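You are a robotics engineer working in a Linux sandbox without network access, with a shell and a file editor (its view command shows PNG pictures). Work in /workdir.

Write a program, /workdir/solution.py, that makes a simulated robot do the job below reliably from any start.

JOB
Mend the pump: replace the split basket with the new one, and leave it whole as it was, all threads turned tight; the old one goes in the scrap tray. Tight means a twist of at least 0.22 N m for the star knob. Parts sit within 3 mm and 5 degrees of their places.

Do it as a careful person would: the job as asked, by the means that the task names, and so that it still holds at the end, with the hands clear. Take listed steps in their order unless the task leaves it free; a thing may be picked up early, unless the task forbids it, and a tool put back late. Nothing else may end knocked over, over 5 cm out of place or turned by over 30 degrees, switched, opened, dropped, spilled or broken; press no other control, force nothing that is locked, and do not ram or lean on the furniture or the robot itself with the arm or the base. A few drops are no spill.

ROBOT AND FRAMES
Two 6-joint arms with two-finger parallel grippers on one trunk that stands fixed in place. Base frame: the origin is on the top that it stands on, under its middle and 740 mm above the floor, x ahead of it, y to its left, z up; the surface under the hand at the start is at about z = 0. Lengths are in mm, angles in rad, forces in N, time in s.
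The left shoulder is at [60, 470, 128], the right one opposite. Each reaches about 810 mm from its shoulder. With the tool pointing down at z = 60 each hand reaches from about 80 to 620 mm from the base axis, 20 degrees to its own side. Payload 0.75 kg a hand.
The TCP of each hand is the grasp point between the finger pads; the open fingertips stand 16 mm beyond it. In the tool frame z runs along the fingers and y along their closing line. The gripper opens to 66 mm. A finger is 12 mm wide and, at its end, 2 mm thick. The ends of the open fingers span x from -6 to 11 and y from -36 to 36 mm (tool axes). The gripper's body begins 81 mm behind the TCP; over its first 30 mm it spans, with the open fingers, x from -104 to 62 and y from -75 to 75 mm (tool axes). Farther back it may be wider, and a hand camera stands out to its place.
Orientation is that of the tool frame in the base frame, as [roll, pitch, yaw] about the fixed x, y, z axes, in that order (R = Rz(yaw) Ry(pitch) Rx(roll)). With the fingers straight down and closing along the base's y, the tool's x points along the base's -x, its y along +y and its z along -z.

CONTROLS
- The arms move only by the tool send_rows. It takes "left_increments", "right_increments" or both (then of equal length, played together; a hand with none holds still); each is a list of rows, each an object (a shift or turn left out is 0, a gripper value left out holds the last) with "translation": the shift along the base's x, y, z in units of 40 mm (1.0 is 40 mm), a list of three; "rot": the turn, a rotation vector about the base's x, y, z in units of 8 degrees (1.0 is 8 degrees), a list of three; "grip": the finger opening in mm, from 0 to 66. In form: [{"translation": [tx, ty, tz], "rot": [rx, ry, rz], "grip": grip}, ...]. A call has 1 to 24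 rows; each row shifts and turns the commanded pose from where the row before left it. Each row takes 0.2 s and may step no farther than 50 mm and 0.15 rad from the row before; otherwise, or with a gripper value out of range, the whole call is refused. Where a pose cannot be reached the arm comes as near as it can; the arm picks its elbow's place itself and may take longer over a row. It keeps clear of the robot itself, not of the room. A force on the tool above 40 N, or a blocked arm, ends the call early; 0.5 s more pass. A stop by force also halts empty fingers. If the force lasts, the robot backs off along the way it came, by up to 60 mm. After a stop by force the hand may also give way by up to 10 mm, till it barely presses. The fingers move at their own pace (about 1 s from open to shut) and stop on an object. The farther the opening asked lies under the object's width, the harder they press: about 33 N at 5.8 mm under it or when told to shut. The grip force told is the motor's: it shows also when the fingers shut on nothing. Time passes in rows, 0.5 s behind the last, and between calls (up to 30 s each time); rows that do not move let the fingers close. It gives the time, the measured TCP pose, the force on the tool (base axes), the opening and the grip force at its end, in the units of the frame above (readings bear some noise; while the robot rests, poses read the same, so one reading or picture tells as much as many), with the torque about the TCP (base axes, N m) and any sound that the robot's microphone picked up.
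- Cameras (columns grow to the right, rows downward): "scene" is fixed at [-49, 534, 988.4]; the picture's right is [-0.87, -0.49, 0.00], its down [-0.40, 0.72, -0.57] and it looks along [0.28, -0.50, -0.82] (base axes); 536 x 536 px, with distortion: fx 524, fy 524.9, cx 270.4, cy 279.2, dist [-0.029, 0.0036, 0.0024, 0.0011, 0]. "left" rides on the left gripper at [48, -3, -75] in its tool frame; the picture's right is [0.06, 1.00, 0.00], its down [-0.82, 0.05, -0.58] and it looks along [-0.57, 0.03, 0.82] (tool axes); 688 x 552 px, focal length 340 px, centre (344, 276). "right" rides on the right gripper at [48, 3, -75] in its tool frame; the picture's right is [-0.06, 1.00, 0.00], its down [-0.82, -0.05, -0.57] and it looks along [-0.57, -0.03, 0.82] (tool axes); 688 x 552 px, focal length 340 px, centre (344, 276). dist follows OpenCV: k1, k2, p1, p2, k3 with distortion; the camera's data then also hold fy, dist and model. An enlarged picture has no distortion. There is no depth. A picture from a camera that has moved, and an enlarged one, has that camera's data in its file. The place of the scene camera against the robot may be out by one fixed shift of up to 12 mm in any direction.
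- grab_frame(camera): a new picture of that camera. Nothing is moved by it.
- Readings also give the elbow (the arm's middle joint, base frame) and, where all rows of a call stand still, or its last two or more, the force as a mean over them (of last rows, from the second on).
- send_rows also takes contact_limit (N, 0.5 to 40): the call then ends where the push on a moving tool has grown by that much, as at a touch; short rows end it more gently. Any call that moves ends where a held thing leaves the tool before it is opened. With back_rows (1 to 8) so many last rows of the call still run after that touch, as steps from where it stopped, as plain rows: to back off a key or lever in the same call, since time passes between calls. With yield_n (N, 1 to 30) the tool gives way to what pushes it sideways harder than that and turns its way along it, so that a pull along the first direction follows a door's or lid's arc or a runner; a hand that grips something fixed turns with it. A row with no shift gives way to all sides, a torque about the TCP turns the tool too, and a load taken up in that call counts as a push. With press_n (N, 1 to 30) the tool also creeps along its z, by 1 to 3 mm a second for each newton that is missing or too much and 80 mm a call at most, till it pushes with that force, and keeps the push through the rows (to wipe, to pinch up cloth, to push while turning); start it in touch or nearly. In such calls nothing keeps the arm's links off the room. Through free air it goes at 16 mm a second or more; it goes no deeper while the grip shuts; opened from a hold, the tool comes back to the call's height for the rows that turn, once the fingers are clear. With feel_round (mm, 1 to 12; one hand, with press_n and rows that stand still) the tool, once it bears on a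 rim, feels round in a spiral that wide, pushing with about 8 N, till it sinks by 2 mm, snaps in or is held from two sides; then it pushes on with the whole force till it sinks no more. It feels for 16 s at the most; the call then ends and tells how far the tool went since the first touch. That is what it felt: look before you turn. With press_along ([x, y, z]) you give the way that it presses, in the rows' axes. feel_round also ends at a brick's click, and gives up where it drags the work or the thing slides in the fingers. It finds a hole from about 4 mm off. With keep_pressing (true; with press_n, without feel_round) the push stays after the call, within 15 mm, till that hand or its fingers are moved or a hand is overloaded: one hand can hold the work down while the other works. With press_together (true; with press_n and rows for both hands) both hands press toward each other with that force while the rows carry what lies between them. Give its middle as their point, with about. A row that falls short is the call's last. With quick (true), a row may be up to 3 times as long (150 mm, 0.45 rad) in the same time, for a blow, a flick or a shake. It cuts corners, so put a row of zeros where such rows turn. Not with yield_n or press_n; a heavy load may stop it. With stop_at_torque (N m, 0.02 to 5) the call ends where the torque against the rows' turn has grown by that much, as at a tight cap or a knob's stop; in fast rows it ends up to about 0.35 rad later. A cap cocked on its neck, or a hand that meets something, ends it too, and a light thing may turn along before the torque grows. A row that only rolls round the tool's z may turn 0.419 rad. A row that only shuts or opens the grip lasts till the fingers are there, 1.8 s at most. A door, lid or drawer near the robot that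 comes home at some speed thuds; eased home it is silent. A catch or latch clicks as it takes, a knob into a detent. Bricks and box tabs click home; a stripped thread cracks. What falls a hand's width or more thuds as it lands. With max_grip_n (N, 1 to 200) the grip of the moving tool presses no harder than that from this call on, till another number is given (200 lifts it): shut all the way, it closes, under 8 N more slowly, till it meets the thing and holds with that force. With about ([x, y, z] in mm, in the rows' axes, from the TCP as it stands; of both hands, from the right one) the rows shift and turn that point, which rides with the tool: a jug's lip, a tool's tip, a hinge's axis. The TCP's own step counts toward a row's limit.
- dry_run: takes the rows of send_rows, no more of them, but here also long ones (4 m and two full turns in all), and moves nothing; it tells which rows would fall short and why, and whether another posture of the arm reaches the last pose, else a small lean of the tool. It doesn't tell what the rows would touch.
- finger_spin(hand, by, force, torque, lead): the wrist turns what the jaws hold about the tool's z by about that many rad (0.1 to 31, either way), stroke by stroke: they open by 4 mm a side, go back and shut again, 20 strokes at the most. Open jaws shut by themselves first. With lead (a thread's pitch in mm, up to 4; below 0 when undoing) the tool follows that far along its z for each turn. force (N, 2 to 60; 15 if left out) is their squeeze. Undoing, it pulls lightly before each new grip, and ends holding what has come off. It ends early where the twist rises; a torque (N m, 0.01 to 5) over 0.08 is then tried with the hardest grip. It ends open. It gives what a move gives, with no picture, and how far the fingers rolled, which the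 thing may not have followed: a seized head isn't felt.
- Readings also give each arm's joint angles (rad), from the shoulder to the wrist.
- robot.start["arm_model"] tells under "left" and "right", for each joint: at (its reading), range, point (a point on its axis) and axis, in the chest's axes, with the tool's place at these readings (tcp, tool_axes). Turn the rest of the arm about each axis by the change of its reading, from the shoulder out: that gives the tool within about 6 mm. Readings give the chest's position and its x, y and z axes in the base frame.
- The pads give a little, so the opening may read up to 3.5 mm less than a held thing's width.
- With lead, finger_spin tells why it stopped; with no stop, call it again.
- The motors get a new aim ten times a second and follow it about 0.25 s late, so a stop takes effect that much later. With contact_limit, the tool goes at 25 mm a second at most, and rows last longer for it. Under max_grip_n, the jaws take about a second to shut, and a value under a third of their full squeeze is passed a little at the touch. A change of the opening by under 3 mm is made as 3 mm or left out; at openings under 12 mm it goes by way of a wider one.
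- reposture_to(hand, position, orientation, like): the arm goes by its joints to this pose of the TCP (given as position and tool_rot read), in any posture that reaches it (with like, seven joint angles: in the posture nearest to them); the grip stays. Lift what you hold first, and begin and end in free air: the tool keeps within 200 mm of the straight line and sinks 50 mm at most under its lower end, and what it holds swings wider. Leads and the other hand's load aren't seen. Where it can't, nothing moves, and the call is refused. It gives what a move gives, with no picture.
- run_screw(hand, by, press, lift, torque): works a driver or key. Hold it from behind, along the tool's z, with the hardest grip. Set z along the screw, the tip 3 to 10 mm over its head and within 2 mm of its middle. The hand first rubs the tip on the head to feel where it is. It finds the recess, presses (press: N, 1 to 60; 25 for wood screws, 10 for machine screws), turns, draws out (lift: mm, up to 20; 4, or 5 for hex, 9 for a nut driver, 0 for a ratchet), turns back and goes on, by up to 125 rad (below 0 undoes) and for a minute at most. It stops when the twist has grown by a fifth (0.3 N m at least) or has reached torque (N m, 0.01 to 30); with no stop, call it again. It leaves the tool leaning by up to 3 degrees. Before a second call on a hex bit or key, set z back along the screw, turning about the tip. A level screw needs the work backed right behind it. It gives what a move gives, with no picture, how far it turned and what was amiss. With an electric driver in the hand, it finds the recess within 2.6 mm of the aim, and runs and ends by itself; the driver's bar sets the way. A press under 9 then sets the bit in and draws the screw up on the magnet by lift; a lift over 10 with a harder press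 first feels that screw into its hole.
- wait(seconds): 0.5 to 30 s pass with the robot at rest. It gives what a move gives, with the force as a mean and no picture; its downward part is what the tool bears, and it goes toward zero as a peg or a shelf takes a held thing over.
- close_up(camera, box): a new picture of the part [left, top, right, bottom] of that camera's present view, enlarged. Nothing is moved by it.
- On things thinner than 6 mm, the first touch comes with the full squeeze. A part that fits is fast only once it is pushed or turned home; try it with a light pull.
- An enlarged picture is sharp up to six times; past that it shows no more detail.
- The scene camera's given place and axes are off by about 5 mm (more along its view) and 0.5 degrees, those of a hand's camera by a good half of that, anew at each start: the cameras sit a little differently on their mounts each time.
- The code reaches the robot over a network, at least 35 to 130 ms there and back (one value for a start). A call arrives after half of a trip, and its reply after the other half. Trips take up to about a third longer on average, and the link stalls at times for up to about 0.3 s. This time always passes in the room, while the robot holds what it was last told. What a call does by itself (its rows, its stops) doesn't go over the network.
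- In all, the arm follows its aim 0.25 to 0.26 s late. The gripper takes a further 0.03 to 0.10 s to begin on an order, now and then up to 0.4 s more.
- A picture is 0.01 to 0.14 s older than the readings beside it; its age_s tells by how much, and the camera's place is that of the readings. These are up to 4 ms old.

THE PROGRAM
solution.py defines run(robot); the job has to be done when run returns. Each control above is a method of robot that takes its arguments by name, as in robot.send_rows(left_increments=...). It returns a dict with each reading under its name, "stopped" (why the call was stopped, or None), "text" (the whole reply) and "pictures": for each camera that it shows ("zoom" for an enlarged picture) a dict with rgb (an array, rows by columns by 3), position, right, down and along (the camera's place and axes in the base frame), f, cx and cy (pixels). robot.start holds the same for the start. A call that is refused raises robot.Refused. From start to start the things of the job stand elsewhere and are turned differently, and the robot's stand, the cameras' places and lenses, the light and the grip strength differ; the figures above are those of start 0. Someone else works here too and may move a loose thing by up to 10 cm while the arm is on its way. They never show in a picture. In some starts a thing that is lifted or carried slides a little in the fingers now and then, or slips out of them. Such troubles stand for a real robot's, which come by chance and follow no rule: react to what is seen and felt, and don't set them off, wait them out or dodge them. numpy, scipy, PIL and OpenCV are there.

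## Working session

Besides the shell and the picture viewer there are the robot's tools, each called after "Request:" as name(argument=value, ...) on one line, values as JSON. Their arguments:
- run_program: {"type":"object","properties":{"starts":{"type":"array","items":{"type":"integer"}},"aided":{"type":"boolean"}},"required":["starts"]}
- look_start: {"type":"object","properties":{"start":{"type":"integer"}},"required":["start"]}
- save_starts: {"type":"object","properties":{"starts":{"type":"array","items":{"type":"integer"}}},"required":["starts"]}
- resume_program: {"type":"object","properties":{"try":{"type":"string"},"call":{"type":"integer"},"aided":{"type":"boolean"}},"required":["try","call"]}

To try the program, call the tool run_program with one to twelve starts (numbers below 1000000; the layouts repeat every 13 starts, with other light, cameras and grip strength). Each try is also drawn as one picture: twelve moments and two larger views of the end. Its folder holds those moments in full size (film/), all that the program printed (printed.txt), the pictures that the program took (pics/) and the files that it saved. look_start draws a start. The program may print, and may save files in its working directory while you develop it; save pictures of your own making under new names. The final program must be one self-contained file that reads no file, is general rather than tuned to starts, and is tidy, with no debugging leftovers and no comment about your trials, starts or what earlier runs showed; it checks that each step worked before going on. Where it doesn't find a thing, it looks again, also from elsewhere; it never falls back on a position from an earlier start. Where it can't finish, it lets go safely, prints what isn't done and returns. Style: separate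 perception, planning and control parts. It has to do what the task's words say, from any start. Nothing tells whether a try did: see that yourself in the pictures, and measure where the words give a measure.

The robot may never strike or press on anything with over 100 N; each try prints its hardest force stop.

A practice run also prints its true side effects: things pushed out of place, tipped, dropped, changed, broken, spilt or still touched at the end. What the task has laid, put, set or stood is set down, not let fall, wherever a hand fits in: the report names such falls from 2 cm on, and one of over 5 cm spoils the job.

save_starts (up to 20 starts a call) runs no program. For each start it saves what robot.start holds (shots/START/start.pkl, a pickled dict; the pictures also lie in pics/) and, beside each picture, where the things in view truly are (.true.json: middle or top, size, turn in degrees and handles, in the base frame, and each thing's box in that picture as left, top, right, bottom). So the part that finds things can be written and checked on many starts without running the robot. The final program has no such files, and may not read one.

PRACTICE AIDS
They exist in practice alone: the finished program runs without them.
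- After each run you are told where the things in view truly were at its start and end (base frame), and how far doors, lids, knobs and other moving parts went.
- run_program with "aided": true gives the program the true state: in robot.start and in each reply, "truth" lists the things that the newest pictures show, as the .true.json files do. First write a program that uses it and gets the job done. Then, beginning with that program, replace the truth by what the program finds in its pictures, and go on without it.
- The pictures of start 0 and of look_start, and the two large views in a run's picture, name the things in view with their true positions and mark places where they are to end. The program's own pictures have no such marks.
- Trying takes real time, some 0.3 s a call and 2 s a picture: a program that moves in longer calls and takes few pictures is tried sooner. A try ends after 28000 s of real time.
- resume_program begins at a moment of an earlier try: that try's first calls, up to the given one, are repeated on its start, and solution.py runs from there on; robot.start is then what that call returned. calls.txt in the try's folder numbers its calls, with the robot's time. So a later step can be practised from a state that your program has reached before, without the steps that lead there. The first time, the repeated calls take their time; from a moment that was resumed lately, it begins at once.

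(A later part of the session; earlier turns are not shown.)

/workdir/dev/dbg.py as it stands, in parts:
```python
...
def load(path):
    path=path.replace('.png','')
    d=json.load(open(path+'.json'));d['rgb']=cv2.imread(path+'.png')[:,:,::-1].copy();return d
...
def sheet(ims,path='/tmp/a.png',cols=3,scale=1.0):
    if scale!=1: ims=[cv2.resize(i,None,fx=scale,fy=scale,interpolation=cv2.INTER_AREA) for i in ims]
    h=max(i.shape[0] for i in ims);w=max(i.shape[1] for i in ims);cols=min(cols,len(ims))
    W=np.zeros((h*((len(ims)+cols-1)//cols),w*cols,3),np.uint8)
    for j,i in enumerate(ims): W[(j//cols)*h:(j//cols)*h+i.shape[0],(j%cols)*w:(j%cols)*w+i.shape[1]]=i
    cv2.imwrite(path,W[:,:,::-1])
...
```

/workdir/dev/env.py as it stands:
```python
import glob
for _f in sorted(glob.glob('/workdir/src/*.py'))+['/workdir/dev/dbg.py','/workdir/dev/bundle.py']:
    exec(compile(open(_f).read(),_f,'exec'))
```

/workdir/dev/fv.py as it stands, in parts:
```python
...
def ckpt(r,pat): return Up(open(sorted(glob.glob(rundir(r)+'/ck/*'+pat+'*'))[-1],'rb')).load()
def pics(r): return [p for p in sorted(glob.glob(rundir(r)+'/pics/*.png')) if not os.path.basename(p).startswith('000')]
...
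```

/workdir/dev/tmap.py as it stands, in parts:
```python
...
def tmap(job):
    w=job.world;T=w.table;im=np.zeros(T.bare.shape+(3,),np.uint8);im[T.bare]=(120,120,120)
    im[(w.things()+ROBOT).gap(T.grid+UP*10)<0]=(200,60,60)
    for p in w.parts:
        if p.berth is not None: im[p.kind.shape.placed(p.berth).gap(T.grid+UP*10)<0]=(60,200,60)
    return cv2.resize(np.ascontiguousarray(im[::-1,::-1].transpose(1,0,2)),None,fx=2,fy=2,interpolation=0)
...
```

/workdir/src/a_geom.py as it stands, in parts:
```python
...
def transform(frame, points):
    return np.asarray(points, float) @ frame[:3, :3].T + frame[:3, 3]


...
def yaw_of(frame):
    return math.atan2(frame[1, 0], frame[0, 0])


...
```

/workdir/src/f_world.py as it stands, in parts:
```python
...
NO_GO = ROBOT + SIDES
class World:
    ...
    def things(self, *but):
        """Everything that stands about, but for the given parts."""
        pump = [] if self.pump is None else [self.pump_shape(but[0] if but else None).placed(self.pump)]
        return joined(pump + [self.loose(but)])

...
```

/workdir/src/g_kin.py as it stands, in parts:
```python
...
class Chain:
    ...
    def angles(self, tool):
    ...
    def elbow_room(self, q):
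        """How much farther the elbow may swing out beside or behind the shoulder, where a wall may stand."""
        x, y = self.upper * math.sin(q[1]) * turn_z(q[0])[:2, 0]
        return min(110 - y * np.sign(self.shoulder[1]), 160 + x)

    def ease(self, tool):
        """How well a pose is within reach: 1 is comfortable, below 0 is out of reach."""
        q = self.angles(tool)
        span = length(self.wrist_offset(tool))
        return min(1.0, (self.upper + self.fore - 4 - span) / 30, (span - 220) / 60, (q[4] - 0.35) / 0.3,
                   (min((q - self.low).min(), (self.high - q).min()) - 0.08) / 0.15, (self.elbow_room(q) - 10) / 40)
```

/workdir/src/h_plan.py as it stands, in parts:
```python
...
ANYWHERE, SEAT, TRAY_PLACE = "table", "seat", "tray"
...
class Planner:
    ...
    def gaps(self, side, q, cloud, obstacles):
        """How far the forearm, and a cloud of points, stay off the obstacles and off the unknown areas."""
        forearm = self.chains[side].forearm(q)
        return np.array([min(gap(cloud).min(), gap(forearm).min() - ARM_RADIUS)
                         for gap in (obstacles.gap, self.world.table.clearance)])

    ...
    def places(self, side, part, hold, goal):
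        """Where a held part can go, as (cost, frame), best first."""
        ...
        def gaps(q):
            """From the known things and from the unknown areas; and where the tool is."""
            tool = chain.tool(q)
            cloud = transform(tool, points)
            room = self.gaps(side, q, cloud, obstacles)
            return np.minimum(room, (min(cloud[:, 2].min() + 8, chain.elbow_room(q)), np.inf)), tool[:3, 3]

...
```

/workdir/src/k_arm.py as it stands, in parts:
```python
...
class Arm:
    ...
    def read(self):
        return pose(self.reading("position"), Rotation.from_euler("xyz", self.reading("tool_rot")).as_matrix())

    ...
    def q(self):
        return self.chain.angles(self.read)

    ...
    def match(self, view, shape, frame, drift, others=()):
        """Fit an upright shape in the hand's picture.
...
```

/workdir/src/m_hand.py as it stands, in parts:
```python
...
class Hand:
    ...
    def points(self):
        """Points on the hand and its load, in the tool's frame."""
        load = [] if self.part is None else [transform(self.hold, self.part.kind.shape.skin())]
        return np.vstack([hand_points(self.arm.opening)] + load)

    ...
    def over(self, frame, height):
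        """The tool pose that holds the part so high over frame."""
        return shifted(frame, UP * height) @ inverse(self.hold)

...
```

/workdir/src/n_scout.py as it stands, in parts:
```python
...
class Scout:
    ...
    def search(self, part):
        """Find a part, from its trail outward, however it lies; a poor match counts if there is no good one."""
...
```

```bash
cd /workdir && sed -n '/^class Table/,$p' src/e_scan.py; cat dev/ps5.py | head -40; cat dev/tmap.py | head -40
```

```text
class Table:
    """A map of the table top that has been seen to be bare, and of the wide areas in which anything may stand."""

    CENTRE, HALF, STEP = (200.0, 0.0), 640, 4.0
    TALLEST = 275.0     # of the things that may stand there

    def __init__(self):
        self.grid = level_grid(self.CENTRE, self.HALF, self.STEP, 0.0)
        self.bare = self.proven = np.zeros(self.grid.shape[:2], bool)   # proven: seen to be bare from close by
        self.votes, self.depth = np.zeros(self.bare.shape), np.zeros(self.bare.shape)
        self.from_unknown = np.full(self.bare.shape, -1e3)
        self.front = 0.0    # how far ahead things are known to stand on it

    def depths(self, area):
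        return cv2.distanceTransform(area.astype(np.uint8), cv2.DIST_L2, 5) * self.STEP

    def observe(self, view, weight, known, things):
        """Add the even surface under, round and between the known things on the table, unless things hide it."""
        seen = view.shows(self.grid) & (np.linalg.norm(self.grid - view.eye, axis=-1) < 1.9 * view.eye[2])
        seen[seen] = ~things.hides(view.eye, self.grid[seen], -8.0)
        rgb = cv2.medianBlur(view.sample(view.rgb, view.project(self.grid)[0]), 5)
        red, green, blue = cv2.split(np.log(cv2.GaussianBlur(rgb.astype(np.float32), (0, 0), 1.0) + 15))
        colour = np.stack([(red + green + blue) / 3, 4 * (red - green), 4 * (green - blue)], -1)
        even = seen & (np.linalg.norm(np.gradient(colour, axis=(0, 1)), axis=(0, -1)) < 0.055)
        feet = np.vstack([known.skin()[:, :2], SHOULDERS])
        self.front = max(self.front, feet[:, 0].max())
        sure = self.proven | ((self.grid[..., :2] > feet.min(0)) & (self.grid[..., :2] < feet.max(0))).all(-1)
        beside = known.gap(self.grid + UP)
        near, bare = sure | (beside < 60), beside < 0
        for sample in self.patches(even, sure, 500):
            unlike = np.linalg.norm(colour - np.median(colour[sample & sure], axis=0), axis=-1)
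            bare |= np.any([bare] + self.patches(even & (unlike < 0.45), near & (unlike < 0.25), 30), axis=0)
        self.votes += np.where(bare, 1.0, np.where(even, -0.25, -0.7) * seen) * weight
        self.bare = cv2.morphologyEx((self.votes > 0).astype(np.uint8), cv2.MORPH_CLOSE, np.ones((5, 5))) > 0
        self.bare[[0, -1]] = self.bare[:, [0, -1]] = False
        self.proven = self.bare & (self.proven | (bare & (weight >= 1)))
        self.depth = self.depths(self.bare)
        free = things.gap(self.grid + UP * 10) > 10
        unknown = free & (self.depths(self.depths(self.bare | ~free) <= 45) > 45)   # bare strips may be part of a thing
        unknown &= self.depths(self.depths(unknown) < 60) < 85                      # small patches are shade or grain
        self.from_unknown = self.depths(~unknown) - self.depths(unknown)

    @staticmethod
    def patches(area, seeds, least):
        """The connected parts of an area that hold at least so many of the seeds."""
        solid = cv2.morphologyEx(area.astype(np.uint8), cv2.MORPH_OPEN, np.ones((5, 5)))
        labels = cv2.connectedComponents(solid, connectivity=4)[1]
        return [labels == label for label in np.flatnonzero(np.bincount(labels[seeds]) >= least) if label > 0]

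    def rule_out(self, point):
        """Take a place that has turned out to be of no use off the map."""
        self.bare &= np.linalg.norm((self.grid - point)[..., :2], axis=-1) > 45
        self.depth = self.depths(self.bare)

    def cells(self, points):
        index = np.round((points[..., :2] - self.grid[0, 0, :2]) / self.STEP).astype(int).clip(0, len(self.depth) - 1)
        return index[..., 1], index[..., 0]

    def room(self, points):
        """How far points lie inside the bare parts."""
        return np.minimum(self.depth[self.cells(points)], self.from_unknown[self.cells(points)])

    def clearance(self, points):
        """How far points lie beside or over whatever may stand in the unknown areas."""
        return np.maximum(self.from_unknown[self.cells(points)], points[..., 2] - self.TALLEST)
# noisy planner-only walks with moved things
exec(open('/workdir/dev/fv.py').read().split("if __name__")[0])
import time
def brief(f): return None if f is None else np.round(np.r_[f[:2,3],math.degrees(yaw_of(f))]).astype(int).tolist()
def walk(r,seed):
    rng=np.random.default_rng(seed)
    n,J=Up(open(sorted(glob.glob(r+'/ck/*star_knob_table*'))[0],'rb')).load();W,P=J.world,J.planner;t0=time.time();out=[]
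    P.spacing=SPACING
    J.scout.take_stock=lambda:out.append('STOCK');J.scout.map_table=lambda s:None
    if not P.keep_berths():
        P.spacing=LEAST_SPACING;out.append('tight')
        if not P.keep_berths(): return 'FAIL berths'
    at={s:P.rest_pose(s) for s in P.chains}
    def way(side,goal,pts):
        rt=P.route(side,at[side],goal,pts,W.things()+NO_GO)
        if rt: at[side]=goal
        return bool(rt)
    def look(side,p,d): return any(way(side,g,hand_points(45.0)) for g in P.look_poses(side,p,d))
    def noise(f,s=1.2): return f@upright(*rng.normal(0,s,2),0,rng.normal(0,.01))
    def meddle(part):
        for _ in range(30):
            d=turn_z(rng.random()*TURN)@(rng.uniform(30,100),0,0);f=shifted(part.frame,d)@upright(0,0,0,rng.normal(0,.3))
            sk=transform(f,part.kind.shape.skin())
            if (W.things(part)+ROBOT).gap(sk).min()>6 and W.table.room(sk*(1,1,0)).min()>0: part.frame=f;out.append('moved %s %s'%(part.name,brief(f)));return
    for part,goal in J.steps:
        for k in range(8):
            if k==0 and part.frame is not None and rng.random()<.45: meddle(part)
            if k==0 and part is W.old and rng.random()<.3: meddle(W.tray)
            try: c=J.plan(part,goal)
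            except Failure as e: return 'FAIL %s %s'%(e,out)
            f,on,fallen=W.frame_of(part),part.mount is not None,part.fallen
            for o in P.chains:
                if o!=c.side and length((at[o]-P.rest_pose(o))[:3,3])>1 and not way(o,P.rest_pose(o),hand_points(45.0)): out.append('norest');at[o]=P.rest_pose(o)
            if (on or goal==SEAT) and not look(c.side,transform(W.pump,UP*200),260):
                out.append('nolookpump');at[c.side]=backed(at[c.side])
                if not look(c.side,transform(W.pump,UP*200),260): return 'FAIL lookpump %s %s'%(part.name,out)
            if not on and not look(c.side,transform(f,2*part.kind.middle),280): out.append('nolook '+part.name)
            if not way(c.side,backed(f@inverse(c.hold)),hand_points(opening_for(part))): return 'FAIL reach %s %s %s'%(part.name,brief(f),out)
            part.frame=part.mount=None;part.cramped=False;at[c.side]=shifted(f@inverse(c.hold),UP*lift_for(part,on))
            pts=np.vstack([hand_points(part.kind.width),transform(c.hold,part.kind.shape.skin())])
exec(open('/workdir/dev/fv.py').read().split("if __name__")[0])
def tmap(job):
    w=job.world;T=w.table;im=np.zeros(T.bare.shape+(3,),np.uint8);im[T.bare]=(120,120,120)
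    im[(w.things()+ROBOT).gap(T.grid+UP*10)<0]=(200,60,60)
    for p in w.parts:
        if p.berth is not None: im[p.kind.shape.placed(p.berth).gap(T.grid+UP*10)<0]=(60,200,60)
    return cv2.resize(np.ascontiguousarray(im[::-1,::-1].transpose(1,0,2)),None,fx=2,fy=2,interpolation=0)
if __name__=='__main__':
    r=sys.argv[1];n,job=ckpt(r,sys.argv[2] if len(sys.argv)>2 else 'end')
    sc=[p for p in pics(r) if 'scene' in p]
    sheet([tmap(job),load(sc[-1])['rgb']],cols=2)
    for p in job.world.parts: print(p.name,None if p.berth is None else p.berth[:2,3])
```

```bash
cd /workdir && cat dev/fv.py; cat > /tmp/a.py <<'E'
exec(open('/workdir/dev/tmap.py').read().split("if __name__=='__main__':\n    r=sys")[0])
import time
n,J=ckpt('runs/049_start268','0262')
W,P=J.world,J.planner;h=J.hands['left']
def brief(f): return None if f is None else np.round(np.r_[f[:3,3],math.degrees(yaw_of(f))]).astype(int).tolist()
print('berth',brief(W.bar.berth),'spacing',P.spacing)
opts=P.places('left',h.part,h.hold,ANYWHERE)
print(len(opts))
for c,f in opts[:28]:
    g=h.over(f,40);q=P.chains['left'].angles(g)
    print(round(c),brief(f),P.gaps('left',q,transform(g,h.points()),W.things()+NO_GO).round(0),round(P.chains['left'].ease(g),2),q.round(2),round(P.chains['left'].elbow_room(q)))
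print('start',h.arm.q.round(2),P.gaps('left',h.arm.q,transform(h.arm.tool,h.points()),W.things()+NO_GO))
im=tmap(J);un=cv2.resize(np.ascontiguousarray((W.table.from_unknown<0)[::-1,::-1].T.astype(np.uint8)),None,fx=2,fy=2,interpolation=0)>0
im[un]=(40,40,160)
sheet([im,load([p for p in pics('runs/049_start268') if 'scene' in p][-1])['rgb']],cols=2)
E
python3 /tmp/a.py; grep -n "def sheet" -A10 dev/dbg.py
```

```text
exec(open('/workdir/dev/env.py').read())
import sys
G=globals()
class Up(pickle.Unpickler):
    def persistent_load(s,k): return None if k=='@robot' else G[k]
def rundir(r): return sorted(glob.glob(f'/workdir/runs/*{r}*'))[-1] if not str(r).startswith('/') else r
def fits(r): return Up(open(rundir(r)+'/fits.pkl','rb')).load()
def ckpt(r,pat): return Up(open(sorted(glob.glob(rundir(r)+'/ck/*'+pat+'*'))[-1],'rb')).load()
def pics(r): return [p for p in sorted(glob.glob(rundir(r)+'/pics/*.png')) if not os.path.basename(p).startswith('000')]
def fview(r,f):
    v=View(load(pics(r)[f[1]-1]),f[3]);v.cover*=1-np.unpackbits(f[4])[:v.cover.size].reshape(v.cover.shape);return v
def fdraw(r,f,scale=1,which=7,gain=1.3):
    v=fview(r,f);im=draw(v,[(f[5],f[which],f[10])],scale,gain);cv2.putText(im,f'{f[0]} p{f[1]} {f[2]} {f[8]:.2f}/{f[9]}',(5,20),0,.7,(255,255,0),2);return im
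if __name__=='__main__':
    r=sys.argv[1];F=fits(r);want=[int(a) for a in sys.argv[2:]]
    sheet([fdraw(r,f) for f in F if f[1] in want],cols=3,scale=1 if len(want)<3 else .75)
18:def sheet(ims,path='/tmp/a.png',cols=3,scale=1.0):
19-    if scale!=1: ims=[cv2.resize(i,None,fx=scale,fy=scale,interpolation=cv2.INTER_AREA) for i in ims]
20-    h=max(i.shape[0] for i in ims);w=max(i.shape[1] for i in ims);cols=min(cols,len(ims))
21-    W=np.zeros((h*((len(ims)+cols-1)//cols),w*cols,3),np.uint8)
22-    for j,i in enumerate(ims): W[(j//cols)*h:(j//cols)*h+i.shape[0],(j%cols)*w:(j%cols)*w+i.shape[1]]=i
23-    cv2.imwrite(path,W[:,:,::-1])
24-def truth(s,name=None):
25-    T=json.load(open(f'/workdir/shots/{s}/pics/000_scene.true.json'));T=T if isinstance(T,list) else T['things']
26-    if name is None: return T
27-    k=[t for t in T if t['name']==name][0];return upright(*k.get('centre',k.get('top'))[:2],0,k['yaw']*DEG)
28-with suppress(OSError): os.remove('/tmp/a.png')Traceback (most recent call last):
  File "/tmp/a.py", line 3, in <module>
    n,J=ckpt('runs/049_start268','0262')
        ~~~~^^^^^^^^^^^^^^^^^^^^^^^^^^^^
  File "<string>", line 8, in ckpt
  File "<string>", line 6, in rundir
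IndexError: list index out of range
```

```bash
cd /workdir && sed -i "s#runs/049_start268#049_start268#g" /tmp/a.py && python3 /tmp/a.py
```

```text
berth [-140, 80, 0, -117] spacing 28.0
21
30 [-140, 80, 0, -117] [24. -4.] 1.0 [-2.05  0.43  1.69  0.01  0.75 -0.01] 102
43 [-140, 80, 0, -87] [ 25. -14.] 1.0 [-2.12  0.45  1.65  0.22  0.82 -0.73] 90
109 [-140, 60, 0, -116] [10. 11.] 1.0 [-2.03  0.48  1.61  0.01  0.77 -0.01] 98
111 [-140, 80, 0, -117] [24. -4.] 1.0 [-2.05  0.43  1.69  0.01  0.75 -0.01] 102
118 [-140, 40, 0, -85] [21.  4.] 1.0 [-2.07  0.55  1.49  0.21  0.88 -0.71] 82
120 [-140, 60, 0, -86] [23. -4.] 1.0 [-2.1   0.5   1.57  0.22  0.85 -0.72] 86
124 [-140, 80, 0, -87] [ 25. -14.] 1.0 [-2.12  0.45  1.65  0.22  0.82 -0.73] 90
124 [-140, 100, 0, -118] [ 40. -14.] 1.0 [-2.07  0.38  1.76  0.01  0.72 -0.01] 106
139 [-140, 20, 0, -84] [ 5. -4.] 1.0 [-2.05  0.61  1.4   0.2   0.91 -0.7 ] 79
158 [-160, -40, 0, -83] [ 16. -24.] 1.0 [-2.04  0.81  1.06  0.18  1.05 -0.66] 61
158 [-160, -60, 0, -83] [ 18. -20.] 1.0 [-2.02  0.88  0.93  0.18  1.1  -0.64] 58
159 [-160, 0, 0, -85] [ 13. -20.] 1.0 [-2.07  0.69  1.27  0.19  0.96 -0.68] 67
163 [-160, -20, 0, -84] [ 13. -24.] 1.0 [-2.05  0.75  1.17  0.19  1.   -0.67] 64
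179 [-140, 40, 0, -115] [-0. 12.] 1.0 [-2.01  0.53  1.53  0.01  0.8  -0.01] 94
184 [-140, 20, 0, -114] [-8. 12.] 1.0 [-1.99  0.58  1.45  0.01  0.83 -0.01] 91
186 [-120, 80, 0, -85] [5. 6.] 1.0 [-2.08  0.43  1.69  0.22  0.81 -0.74] 98
192 [-140, 0, 0, -113] [-15.  12.] 1.0 [-1.98  0.64  1.36  0.01  0.87 -0.01] 88
198 [-140, -60, 0, -81] [0. 4.] 1.0 [-1.99  0.85  0.98  0.18  1.08 -0.65] 67
202 [-140, -40, 0, -81] [-3. -4.] 1.0 [-2.    0.79  1.1   0.18  1.03 -0.66] 69
204 [-140, -20, 0, -82] [-6. -4.] 1.0 [-2.02  0.72  1.21  0.19  0.99 -0.67] 72
205 [-140, 0, 0, -83] [-6. -4.] 1.0 [-2.04  0.66  1.31  0.2   0.95 -0.69] 75
start [-1.24  0.75  0.48  0.21  1.85 -1.23] [ 11.6  -20.79]
```

View /tmp/a.png

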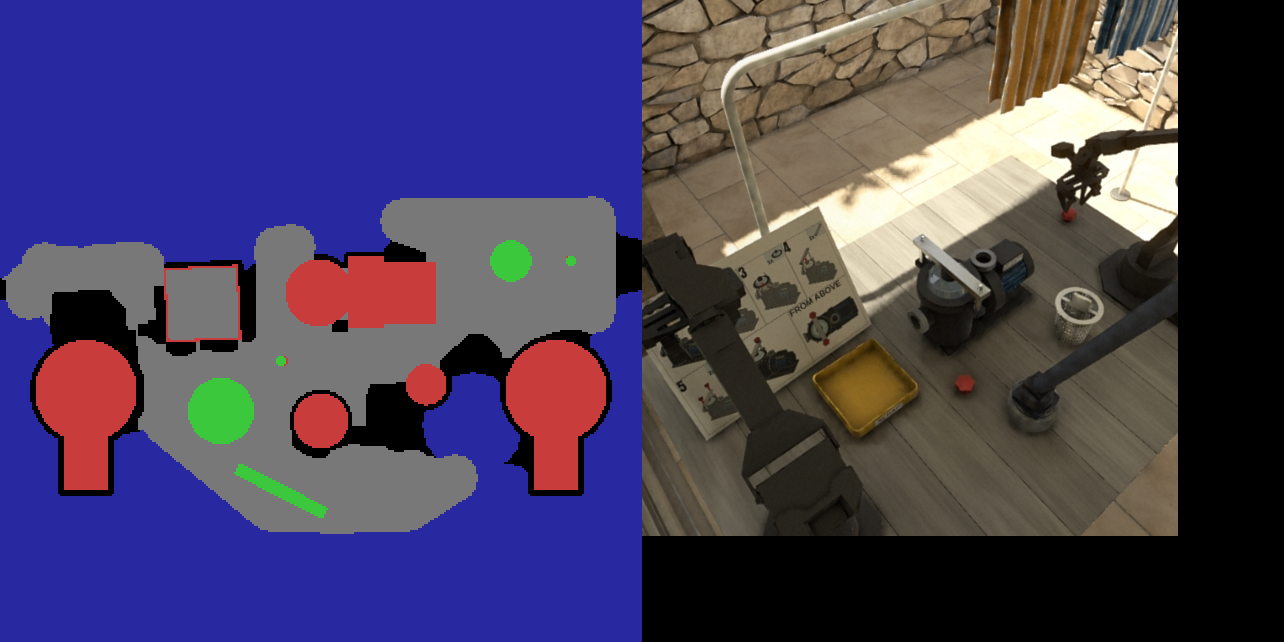

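```bash
cd /workdir && python3 dev/fv.py 049_start273 65 73 75 81 84 85 && cp /tmp/a.png /tmp/b.png; cat > dev/slides.py <<'E'
import re,glob,sys,numpy as np,ast
rows=[]
for d in sorted(sum([glob.glob(f'runs/{p}_*') for p in sys.argv[1:]],[])):
    try: L=open(d+'/notes.txt').read().split('\n')
    except Exception: continue
    seq=[];prev=None
    for i,l in enumerate(L):
        if '# take' in l or '=====' in l: prev=None
        m=re.match(r' *(\d+) +held (.*?) \[(.*?)\] true (\[.*\]) hold \[(.*)\]',l)
        if not m: continue
        f=re.search(r'fit part ([\d.]+)/(\d+) \[(.*?)\]',L[i-1])
        if not f: continue
        b=np.array(m[3].split(),float);T=ast.literal_eval(m[4])
        if not T: continue
        t=min(T,key=lambda t:np.linalg.norm(np.array(t[0])-b[:3]))
        rows.append((d[5:],int(m[1]),m[2],float(f[1]),int(f[2]),np.array(f[3].split(),float),np.array(t[0])-b[:3],t[2],b[4]))
print(len(rows))
for r in rows:
    big=np.linalg.norm(r[5][:3])>6 or np.abs(r[5][3:5]).max()>6
    if r[3]<.55 or big or abs(r[6][2])>7: print(*r[:5],r[5],r[6].round(0),'tilt',r[7],r[8])
E
python3 dev/slides.py 034 039 040 041 042 044 046 049 | cut -c1-170 | head -120
```

```text
2469
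034_start145 373 split basket 0.76 84 [-1.8 -0.3 -6.1 -0.   0.8  0.1] [-4.  2.  2.] tilt 1 0.7
039_start178 124 star knob 0.92 60 [ 0.4 -1.7  0.4 -6.1 -1.2  1. ] [1. 2. 1.] tilt 6 6.1
039_start179 276 split basket 0.77 83 [ 1.3 -1.2 -5.9 -0.7 -0.7  0.2] [ 1. -6.  2.] tilt 1 1.2
040_start185 246 strainer lid 0.89 85 [-0.2  0.2 -6.6  0.2  0.2  0. ] [ 0. -5.  1.] tilt 1 0.6
041_start201 303 new basket 0.9 84 [ -0.4   1.4 -11.7   0.8   0.2   0. ] [-6.  0.  1.] tilt 0 0.5
042_start215 203 clamp bar 1.0 68 [-0.  -0.1 -6.6  0.   0.1  0.1] [3. 6. 0.] tilt 1 0.1
044_start224 289 split basket 0.87 89 [  0.3  -0.5 -12.1  -0.3  -0.3  -0. ] [ 8. -6.  2.] tilt 0 0.5
044_start224 318 new basket 0.82 91 [ -1.5 -10.2  -1.6  -5.    0.7  -0. ] [ 5. -6.  1.] tilt 6 4.9
044_start224 358 strainer lid 0.46 90 [ 1.2 -1.4 -6.  -1.  -1.9 -0. ] [  4.  -6. -10.] tilt 1 0.4
044_start224 360 strainer lid 0.91 96 [ -0.1  -0.3 -10.8  -0.5   0.1   0. ] [ 4. -6.  0.] tilt 0 0.1
046_start236 410 strainer lid 0.83 83 [  0.5   0.5 -10.    0.9  -0.8  -0. ] [-6.  2.  0.] tilt 1 1.2
046_start245 293 new basket 0.78 81 [-4.3  4.3 -3.5  1.9  1.9  0.1] [-2.  1.  2.] tilt 3 2.7
046_start249 302 split basket 0.76 83 [-1.3  0.2 -6.   0.2  0.7  0. ] [-3.  2.  2.] tilt 1 0.3
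046_start252 429 star knob 1.0 58 [ 0.1  0.1  9.7  0.8 -0.3 -0.2] [-4.  1.  0.] tilt 0 0.8
049_start273 334 split basket 0.4 83 [ -6.   -7.8 -10.   -4.8   3.4  -0.2] [  3.  -2. -14.] tilt 0 0.1
049_start273 338 split basket 0.27 81 [ 1.4 -1.2 -6.  -0.9 -2.3 -0.6] [ -2.   1. -20.] tilt 1 0.5
049_start273 345 split basket 0.27 81 [-4.2  0.6 -3.3 -0.   1.1 -0.5] [ -2.   2. -19.] tilt 0 1.4
049_start273 349 split basket 0.28 83 [-1.   1.8 -3.9 -0.7  1.3  0.7] [  5.  -2. -15.] tilt 1 0.2
049_start273 356 split basket 0.28 83 [ 2.6  7.3 -4.3  2.2 -0.7  0.5] [  4.  -0. -19.] tilt 0 0.6
049_start273 360 split basket 0.24 85 [-2.7  0.8  1.3  0.5  0.8 -0.2] [  2.  -0. -18.] tilt 1 0.3
049_start273 367 split basket 0.29 93 [-2.5 -0.2  4.9  0.1 -0.2  0.1] [  1.   1. -17.] tilt 0 1.4
049_start273 371 split basket 0.37 99 [-8.   7.4  9.3  3.4  4.2 -1.2] [ -4.   4. -24.] tilt 1 0.4
049_start273 378 split basket 0.4 88 [ 3.8 -1.2  2.3 -0.3 -1.2  0.6] [ -6.   4. -24.] tilt 1 0.3
049_start273 381 split basket 0.29 82 [-4.5 -0.2 -6.3 -0.4  1.1 -0.1] [ -6.   4. -24.] tilt 2 0.6
049_start273 383 split basket 0.41 88 [-2.9  1.3 -0.5  0.9  2.1  0.8] [ -6.   4. -24.] tilt 2 0.6
049_start273 385 split basket 0.3 101 [-4.6  4.6  5.8  1.8  2.8 -0.6] [ -6.   4. -23.] tilt 2 0.6
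049_start273 387 split basket 0.37 86 [-4.3  1.7  0.2  1.1  2.2  0.1] [ -6.   4. -23.] tilt 2 0.6
049_start273 389 split basket 0.26 85 [0.1 1.  1.1 0.5 0.  0.9] [ -6.   4. -23.] tilt 2 0.6
049_start273 391 split basket 0.29 86 [-0.6  1.4  1.3  0.8  0.4  0.6] [ -6.   4. -24.] tilt 2 0.6
049_start273 393 split basket 0.33 83 [-2.1 -0.4 -5.1 -0.5 -0.2 -0.1] [ -6.   4. -24.] tilt 2 0.5
049_start273 395 split basket 0.34 85 [-3.3  1.4 -0.3  0.9  1.8  0.3] [ -6.   4. -24.] tilt 2 0.5
049_start273 397 split basket 0.32 87 [-3.9  2.6 -0.8  1.4  2.2  0.8] [ -6.   4. -24.] tilt 2 0.7
049_start275 328 split basket 0.89 80 [ 5.2  0.5 -4.8  0.3 -2.2 -0.1] [-4.  4.  2.] tilt 3 2.5
049_start275 416 new basket 0.92 84 [-0.6 -1.5 -6.6 -0.6  0.2 -0.1] [-4.  2.  1.] tilt 1 0.6
```

View /tmp/b.png

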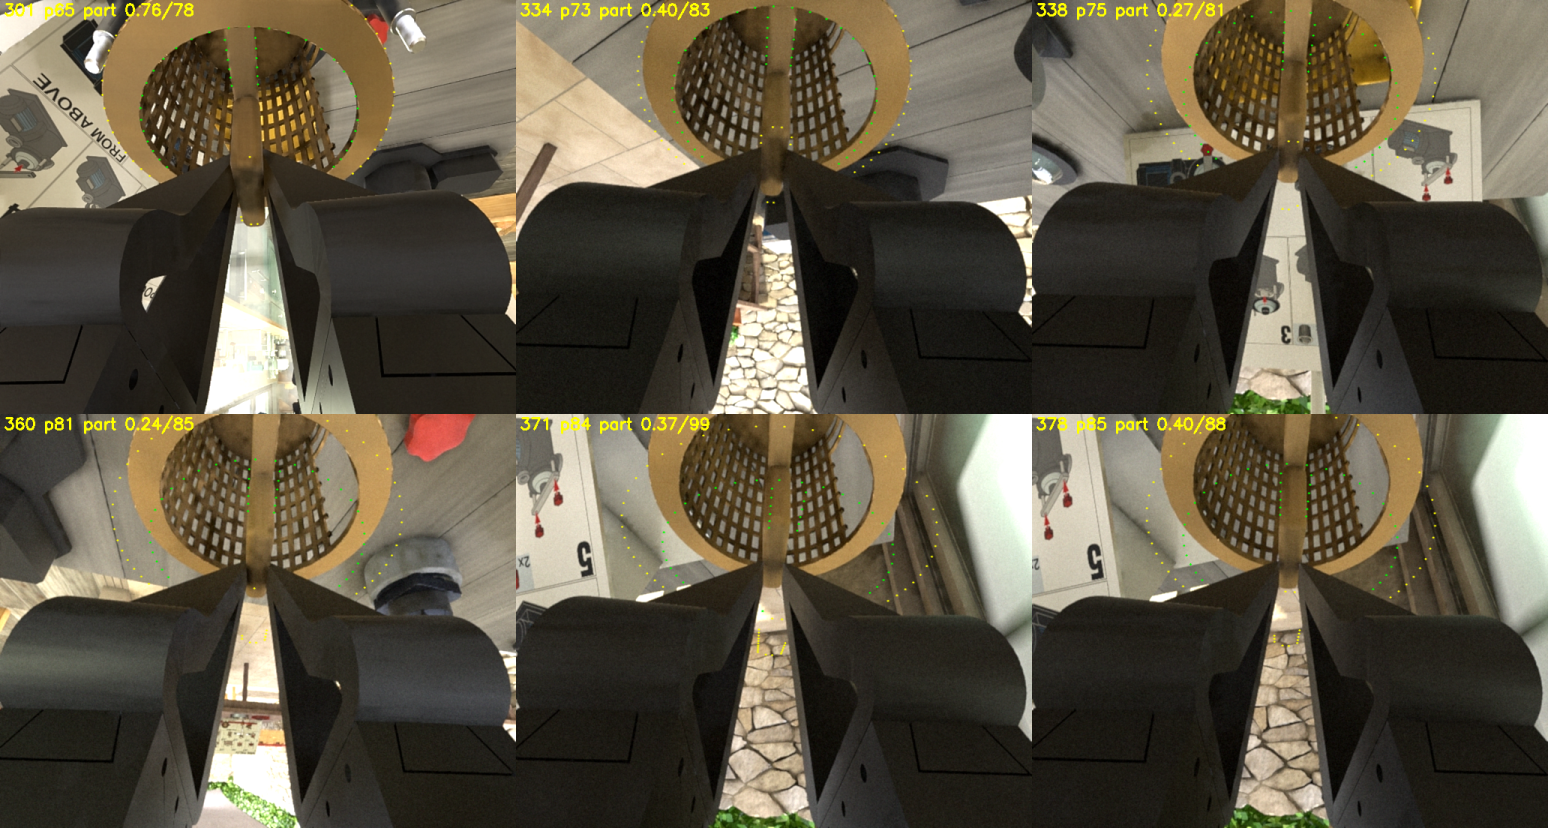

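```bash
cd /workdir && cat src/c_parts.py; sed -n '/^def spread/,/^def /p' src/a_geom.py; sed -n '/^class Fit/,$p' src/d_view.py
```

```text
# =============================================================================
# Perception: the parts.  Each frame lies in the middle of the part's underside;
# the pump's lies on the table under the strainer pot, x toward the motor.
# =============================================================================

STUD_Y, STUD_TOP, RIM_Z = 84.0, 233.6, 165.0
BASKET_Z, LID_Z, BAR_Z, KNOB_Z = 53.0, 158.0, 209.0, 223.0
TRAY_FLOOR, TRAY_RIM, TAB_LENGTH = 4.0, 35.0, 40.0
PITCH, THREAD = 1.25, 7.5   # of the studs; a knob comes free that far over its seat


def star(z, cue):
    def outline(a):
        return (18.43 + 1.52 * np.cos(6 * a))[:, None] * np.c_[np.cos(a), np.sin(a), np.zeros(len(a))]
    angle = (np.arange(60) + 0.5) * math.pi / 30
    tangent = outline(angle + 1e-3) - outline(angle - 1e-3)
    tangent /= np.linalg.norm(tangent, axis=1)[:, None]
    return curve(outline(angle) + UP * z, tangent, np.cross(tangent, UP), cue)


def stud(y):
    return (cylinder(6.5, 170, 208.7, (0, y), ANY) + ring(6.5, 208.7, ANY, 12, (0, y))
            + cylinder(4, 208.7, STUD_TOP - 1, (0, y), ANY) + ring(3.1, STUD_TOP, ANY, 10, (0, y)))


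KNOB = star(26.9, ANY) + star(15.1, RED) + cylinder(18, 14, 27.5) + cylinder(10.7, 0, 13, cue=RED)
BAR = (rectangle(100, 13, 14, ANY, 5) + box((-100, -13, 0), (100, 13, 14))
       + joined(ring(4.8, 14, ANY, 12, (s * STUD_Y, 0), hole=True) for s in (-1, 1)))
LID = (ring(65.9, 13.4, ANY, 72) + ring(47.9, 13.4, ANY, 48) + cylinder(66, 6, 13.4) + cylinder(52, 0, 6)
       + cylinder(42, 13, 29) + cylinder(17.6, 32, 51, cue=ANY) + ring(17.6, 51, ANY, 24))
BASKET = (ring(51, 100, ANY, 60) + ring(39.7, 100, BRIGHT, 48, hole=True) + rectangle(19.7, 4.6, 126, ANY, 3, 2)
          + joined(line((s * 22, t * 4.1, 99.5), (s * 38, t * 4.1, 99.5), (0, t, 0), BRIGHT, 2.5)
                   for s in (-1, 1) for t in (-1, 1))
          + box((-20, -4.6, 97), (20, 4.6, 126)) + cylinder(51, 96, 99.5) + cylinder(41, 0, 96))
TRAY_WALL = box((70, -74.5, 0), (74.5, 74.5, 25)) + box((72, -79, 25), (79, 79, TRAY_RIM))
TRAY = (rectangle(80, 80, TRAY_RIM, YELLOW, 7, 10) + rectangle(74.5, 74.5, 1, YELLOW, 7, 10)
        + box((-74.5, -74.5, 0), (74.5, 74.5, TRAY_FLOOR))
        + joined(TRAY_WALL.placed(upright(0, 0, 0, side * TURN / 4)) for side in range(4)))
PUMP = (ring(27, 174.4, BRIGHT, 36, (97.9, 0)) + ring(16.7, 174.4, BRIGHT, 24, (97.9, 0), hole=True)
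        + stud(STUD_Y) + stud(-STUD_Y) + cylinder(27, 140, 174, (97.9, 0)) + cylinder(67, 0, RIM_Z, bore=54)
        + box((-12, 66, 145), (12, 96, RIM_Z)) + box((-12, -96, 145), (12, -66, RIM_Z))
        + box((-90, -28, 60), (-60, 28, 135)) + box((60, -72, 0), (130, 72, 150)) + box((130, -62, 0), (236, 62, 160)))
OPEN_POT = ring(67, RIM_Z, ANY, 72)

# With the sides that show once a part has fallen over
WHOLE_KNOB = (KNOB + star(26.9, RED) + ring(10.7, 0, RED, 30) + ring(4.2, 0, BRIGHT, 24, hole=True)
              + cylinder(18.5, 15, 27, cue=RED))
WHOLE_BASKET = (Shape(BASKET.edges, boxes=BASKET.boxes) + cylinder(51, 96, 99.5)
                + ring(51, 96, ANY, 60) + ring(34.5, 0, ANY, 48)
                + joined(cylinder(35.2 + z / 10, z, z + 12, cue=ANY) for z in range(0, 96, 12))
                + joined(line((s * 20, t * 4.6, 102), (s * 20, t * 4.6, 124), (s, t, 0), ANY, 2)
                         for s in (-1, 1) for t in (-1, 1)))


@dataclass(frozen=True, eq=False)
class Kind:
    """What a loose part looks like and how it is held."""
    shape: Shape
    period: float          # the turn after which it looks the same; 0 for a round one
    handle: float = 0.0    # the height on it at which the pads take it
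    depth: float = 0.0     # the tool's z there
    width: float = 0.0     # the opening that the fingers read on it
    flat: bool = False     # whether it can only be taken across its y
    weight: float = 0.5    # N
    entry: float = 0.0     # how far over its place on the pump its close fit begins
    play: float = 0.0      # how far it may be off sideways there
    support: float = 0.55  # the least share of its edges that a true fit finds
    proof: float = 0.7     # the share that a chance match hardly finds
    whole: Shape = None    # what it looks like when it does not stand upright
    leans: tuple = ()      # the angles, in degrees, at which it may lie on a level top
    props: tuple = ()      # more angles at which to look for it, propped on other things

    @property
    def middle(self):
        return UP * self.shape.edges[:, 2].max() / 2

    def resting(self, lean):
        """Its frame when it leans by so much on a level top, with its middle over the origin."""
        axes = turn_y(lean * DEG)
        return pose(-(axes @ self.middle) * (1, 1, 0) - UP * (self.whole.skin(8) @ axes[2]).min(), axes)


STAR_KNOB = Kind(KNOB, TURN / 6, handle=21, depth=8, width=38.5, weight=0.2, entry=3.1, play=1.0,
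                 proof=0.62, whole=WHOLE_KNOB, leans=(0, 57, 90, 180))
CLAMP_BAR = Kind(BAR, math.pi, handle=8.5, depth=11, width=25.6, flat=True, weight=2.0, entry=24.6, play=1.0,
                 support=0.75, proof=0.88, whole=BAR, leans=(0,), props=(12,))
STRAINER_LID = Kind(LID, 0.0, handle=43.5, depth=8, width=35, weight=1.5, entry=7.0, play=1.5,
                    support=0.65, proof=0.84, whole=LID, leans=(0,), props=(20, 40))
STRAINER_BASKET = Kind(BASKET, math.pi, handle=115, depth=5, width=8.5, flat=True, entry=16.0, play=2.0,
                       whole=WHOLE_BASKET, leans=(0, 82), props=(36, 62))
SCRAP_TRAY = Kind(TRAY, TURN / 4)


@dataclass(eq=False)
class Part:
    name: str
    kind: Kind
    seat: np.ndarray = None     # where it belongs, in the pump's frame
    mount: np.ndarray = None    # where it is in the pump's frame, while it is on the pump
    frame: np.ndarray = None    # where it stands or lies, while it is neither on the pump nor held
    berth: np.ndarray = None    # the place on the table that is kept for it
    trail: np.ndarray = None    # the point at which it was last known to be
    tight: bool = False         # whether it has been tightened, for a knob
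    cramped: bool = False       # whether it stands too near other things

    @property
    def fallen(self):
        """Whether it lies somewhere, rather than stands free on the table or in the tray."""
        return self.frame is not None and (self.cramped or lean_of(self.frame) > DEG or self.frame[2, 3] > TRAY_FLOOR)

    @property
    def rolls(self):
        """Whether it is a fallen basket, which turns in the fingers till they have its tab flat or by its ends."""
        return self.fallen and self.kind is STRAINER_BASKET and lean_of(self.frame) > 30 * DEG

    @property
    def flat(self):
        return self.kind.flat and not self.rolls

    @property
    def width(self):
        """The most that the fingers may read on it."""
        return TAB_LENGTH if self.rolls else self.kind.width
def spread(*deviations):
    """Covariance of a pose from its deviations: three in mm, three in degrees."""
    return np.diag((np.array(deviations, float) * [1, 1, 1, DEG, DEG, DEG]) ** 2)
class Fit:
    frame: np.ndarray        # the fitted pose
    information: np.ndarray  # what the picture alone tells about a nudge about the pivot
    support: float           # share of the expected edge points that were found in place
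    count: int               # number of expected edge points

    @property
    def merit(self):
        """High where the match is unlikely to be one by chance."""
        return self.support ** 3 * math.sqrt(self.count)

    def is_good(self, support=0.6, count=24):
        return self.support >= support and self.count >= count


def fit_shape(view, shape, frame, doubt, pivot=None, others=(), reach=12.0, start=None):
    """Move shape from frame until its edges match the picture's.

    doubt is the covariance of frame as a nudge about pivot; start is a better first guess.
    """
    pivot = frame[:3, 3] if pivot is None else pivot
    prior = np.linalg.inv(doubt)
    change = np.zeros(6)
    if start is not None:
        motion = start @ inverse(frame)
        change = np.r_[transform(motion, pivot) - pivot, rotation_vector(motion[:3, :3])]
    probes = np.diag([0.05, 0.05, 0.05, 3e-4, 3e-4, 3e-4])
    information, support, count = np.zeros((6, 6)), 0.0, 0
    for search in [r for r in (32, 24, 16, 12, 8, 6, 4) if r <= reach] + [3, 2.5, 2.5]:
        now = nudge(change, pivot) @ frame
        edges = visible_edges(view, shape, now, others)
        if len(edges) < 8:
            return Fit(frame, np.zeros((6, 6)), 0.0, len(edges))
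        pixels, normals = edge_pixels(view, edges, now)
        offset, weight = find_edges(view, pixels, normals, edges[:, 9], search)
        jacobian = np.column_stack([
            ((view.project(transform(nudge(change + probe, pivot) @ frame, edges[:, :3]))[0] - pixels)
             * normals).sum(1) / probe.sum() for probe in probes])
        step = np.zeros(6)
        for tolerance in (search, search / 2, search / 3, search / 3):
            trust = weight / (1 + ((offset - jacobian @ step) / tolerance) ** 2) ** 2 / (0.7 + search / 3) ** 2
            information = jacobian.T @ (trust[:, None] * jacobian)
            step = np.linalg.solve(information + prior, jacobian.T @ (trust * offset) - prior @ change)
        change += step
        support = float(np.mean((weight > 0.2) & (np.abs(offset - jacobian @ step) < 1.2)))
        count = len(edges)
    return Fit(nudge(change, pivot) @ frame, information, support, count)


def best_shifts(view, shape, frame, radius, others=(), keep=3):
    """Poses near frame at which the outline, slid up to radius pixels over the picture, matches best, with scores."""
    edges = visible_edges(view, shape, frame, others)
    if len(edges) < 8:
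        return []
    edges = edges[::1 + len(edges) // 250]
    pixels, normals = edge_pixels(view, edges, frame)
    layers = cv2.GaussianBlur(view.layers, (0, 0), 2.5)
    steps = np.arange(-(radius // 3), radius // 3 + 1) * 3.0
    shifts = np.stack(np.meshgrid(steps, steps), -1).reshape(-1, 2)
    grid = pixels[:, None] + shifts[None]
    slope = view.sample(layers, grid + 3 * normals[:, None]) - view.sample(layers, grid - 3 * normals[:, None])
    depth = view.project(transform(frame, edges[:, :3]).mean(0))[1]
    free = view.sample(view.cover, grid) > depth
    answers = np.clip(contrast(slope, edges[:, 9:]), -0.1, 0.3) * free
    score = answers.mean(0).reshape(len(steps), -1).astype(np.float32)
    peaks = np.flatnonzero(score >= cv2.dilate(score, np.ones((5, 5))))
    return [(score.flat[i], shifted(frame, view.frame[:3, :2] @ shifts[i] * depth / view.focal[0]))
            for i in peaks[np.argsort(-score.flat[peaks])[:keep]]]


def best_of(fits):
    """The fit that explains most, where one that shows little of the shape counts for less."""
    most = max(fit.count for fit in fits)
    return max(fits, key=lambda fit: fit.support * min(fit.count, 0.8 * most))


def search_shape(view, shape, frame, doubt, pivot=None, others=(), radius=45):
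    """Like fit_shape, for a frame that may be out by up to radius pixels and turned in the picture."""
    middle = transform(frame, shape.edges[:, :3].mean(0))
    ray = (middle - view.eye) / length(middle - view.eye)
    turns = min(2, int(math.sqrt(ray @ doubt[3:, 3:] @ ray) / (2 * DEG))) if radius > 24 else 0
    guesses = [guess for turn in range(-turns, turns + 1) for guess in
               best_shifts(view, shape, nudge(np.r_[0, 0, 0, ray * turn * 4.5 * DEG], middle) @ frame, radius, others)]
    starts = [None] + [start for _, start in sorted(guesses, key=lambda guess: -guess[0])[:3 + turns]]
    return best_of([fit_shape(view, shape, frame, doubt, pivot, others, 12, start) for start in starts])
```

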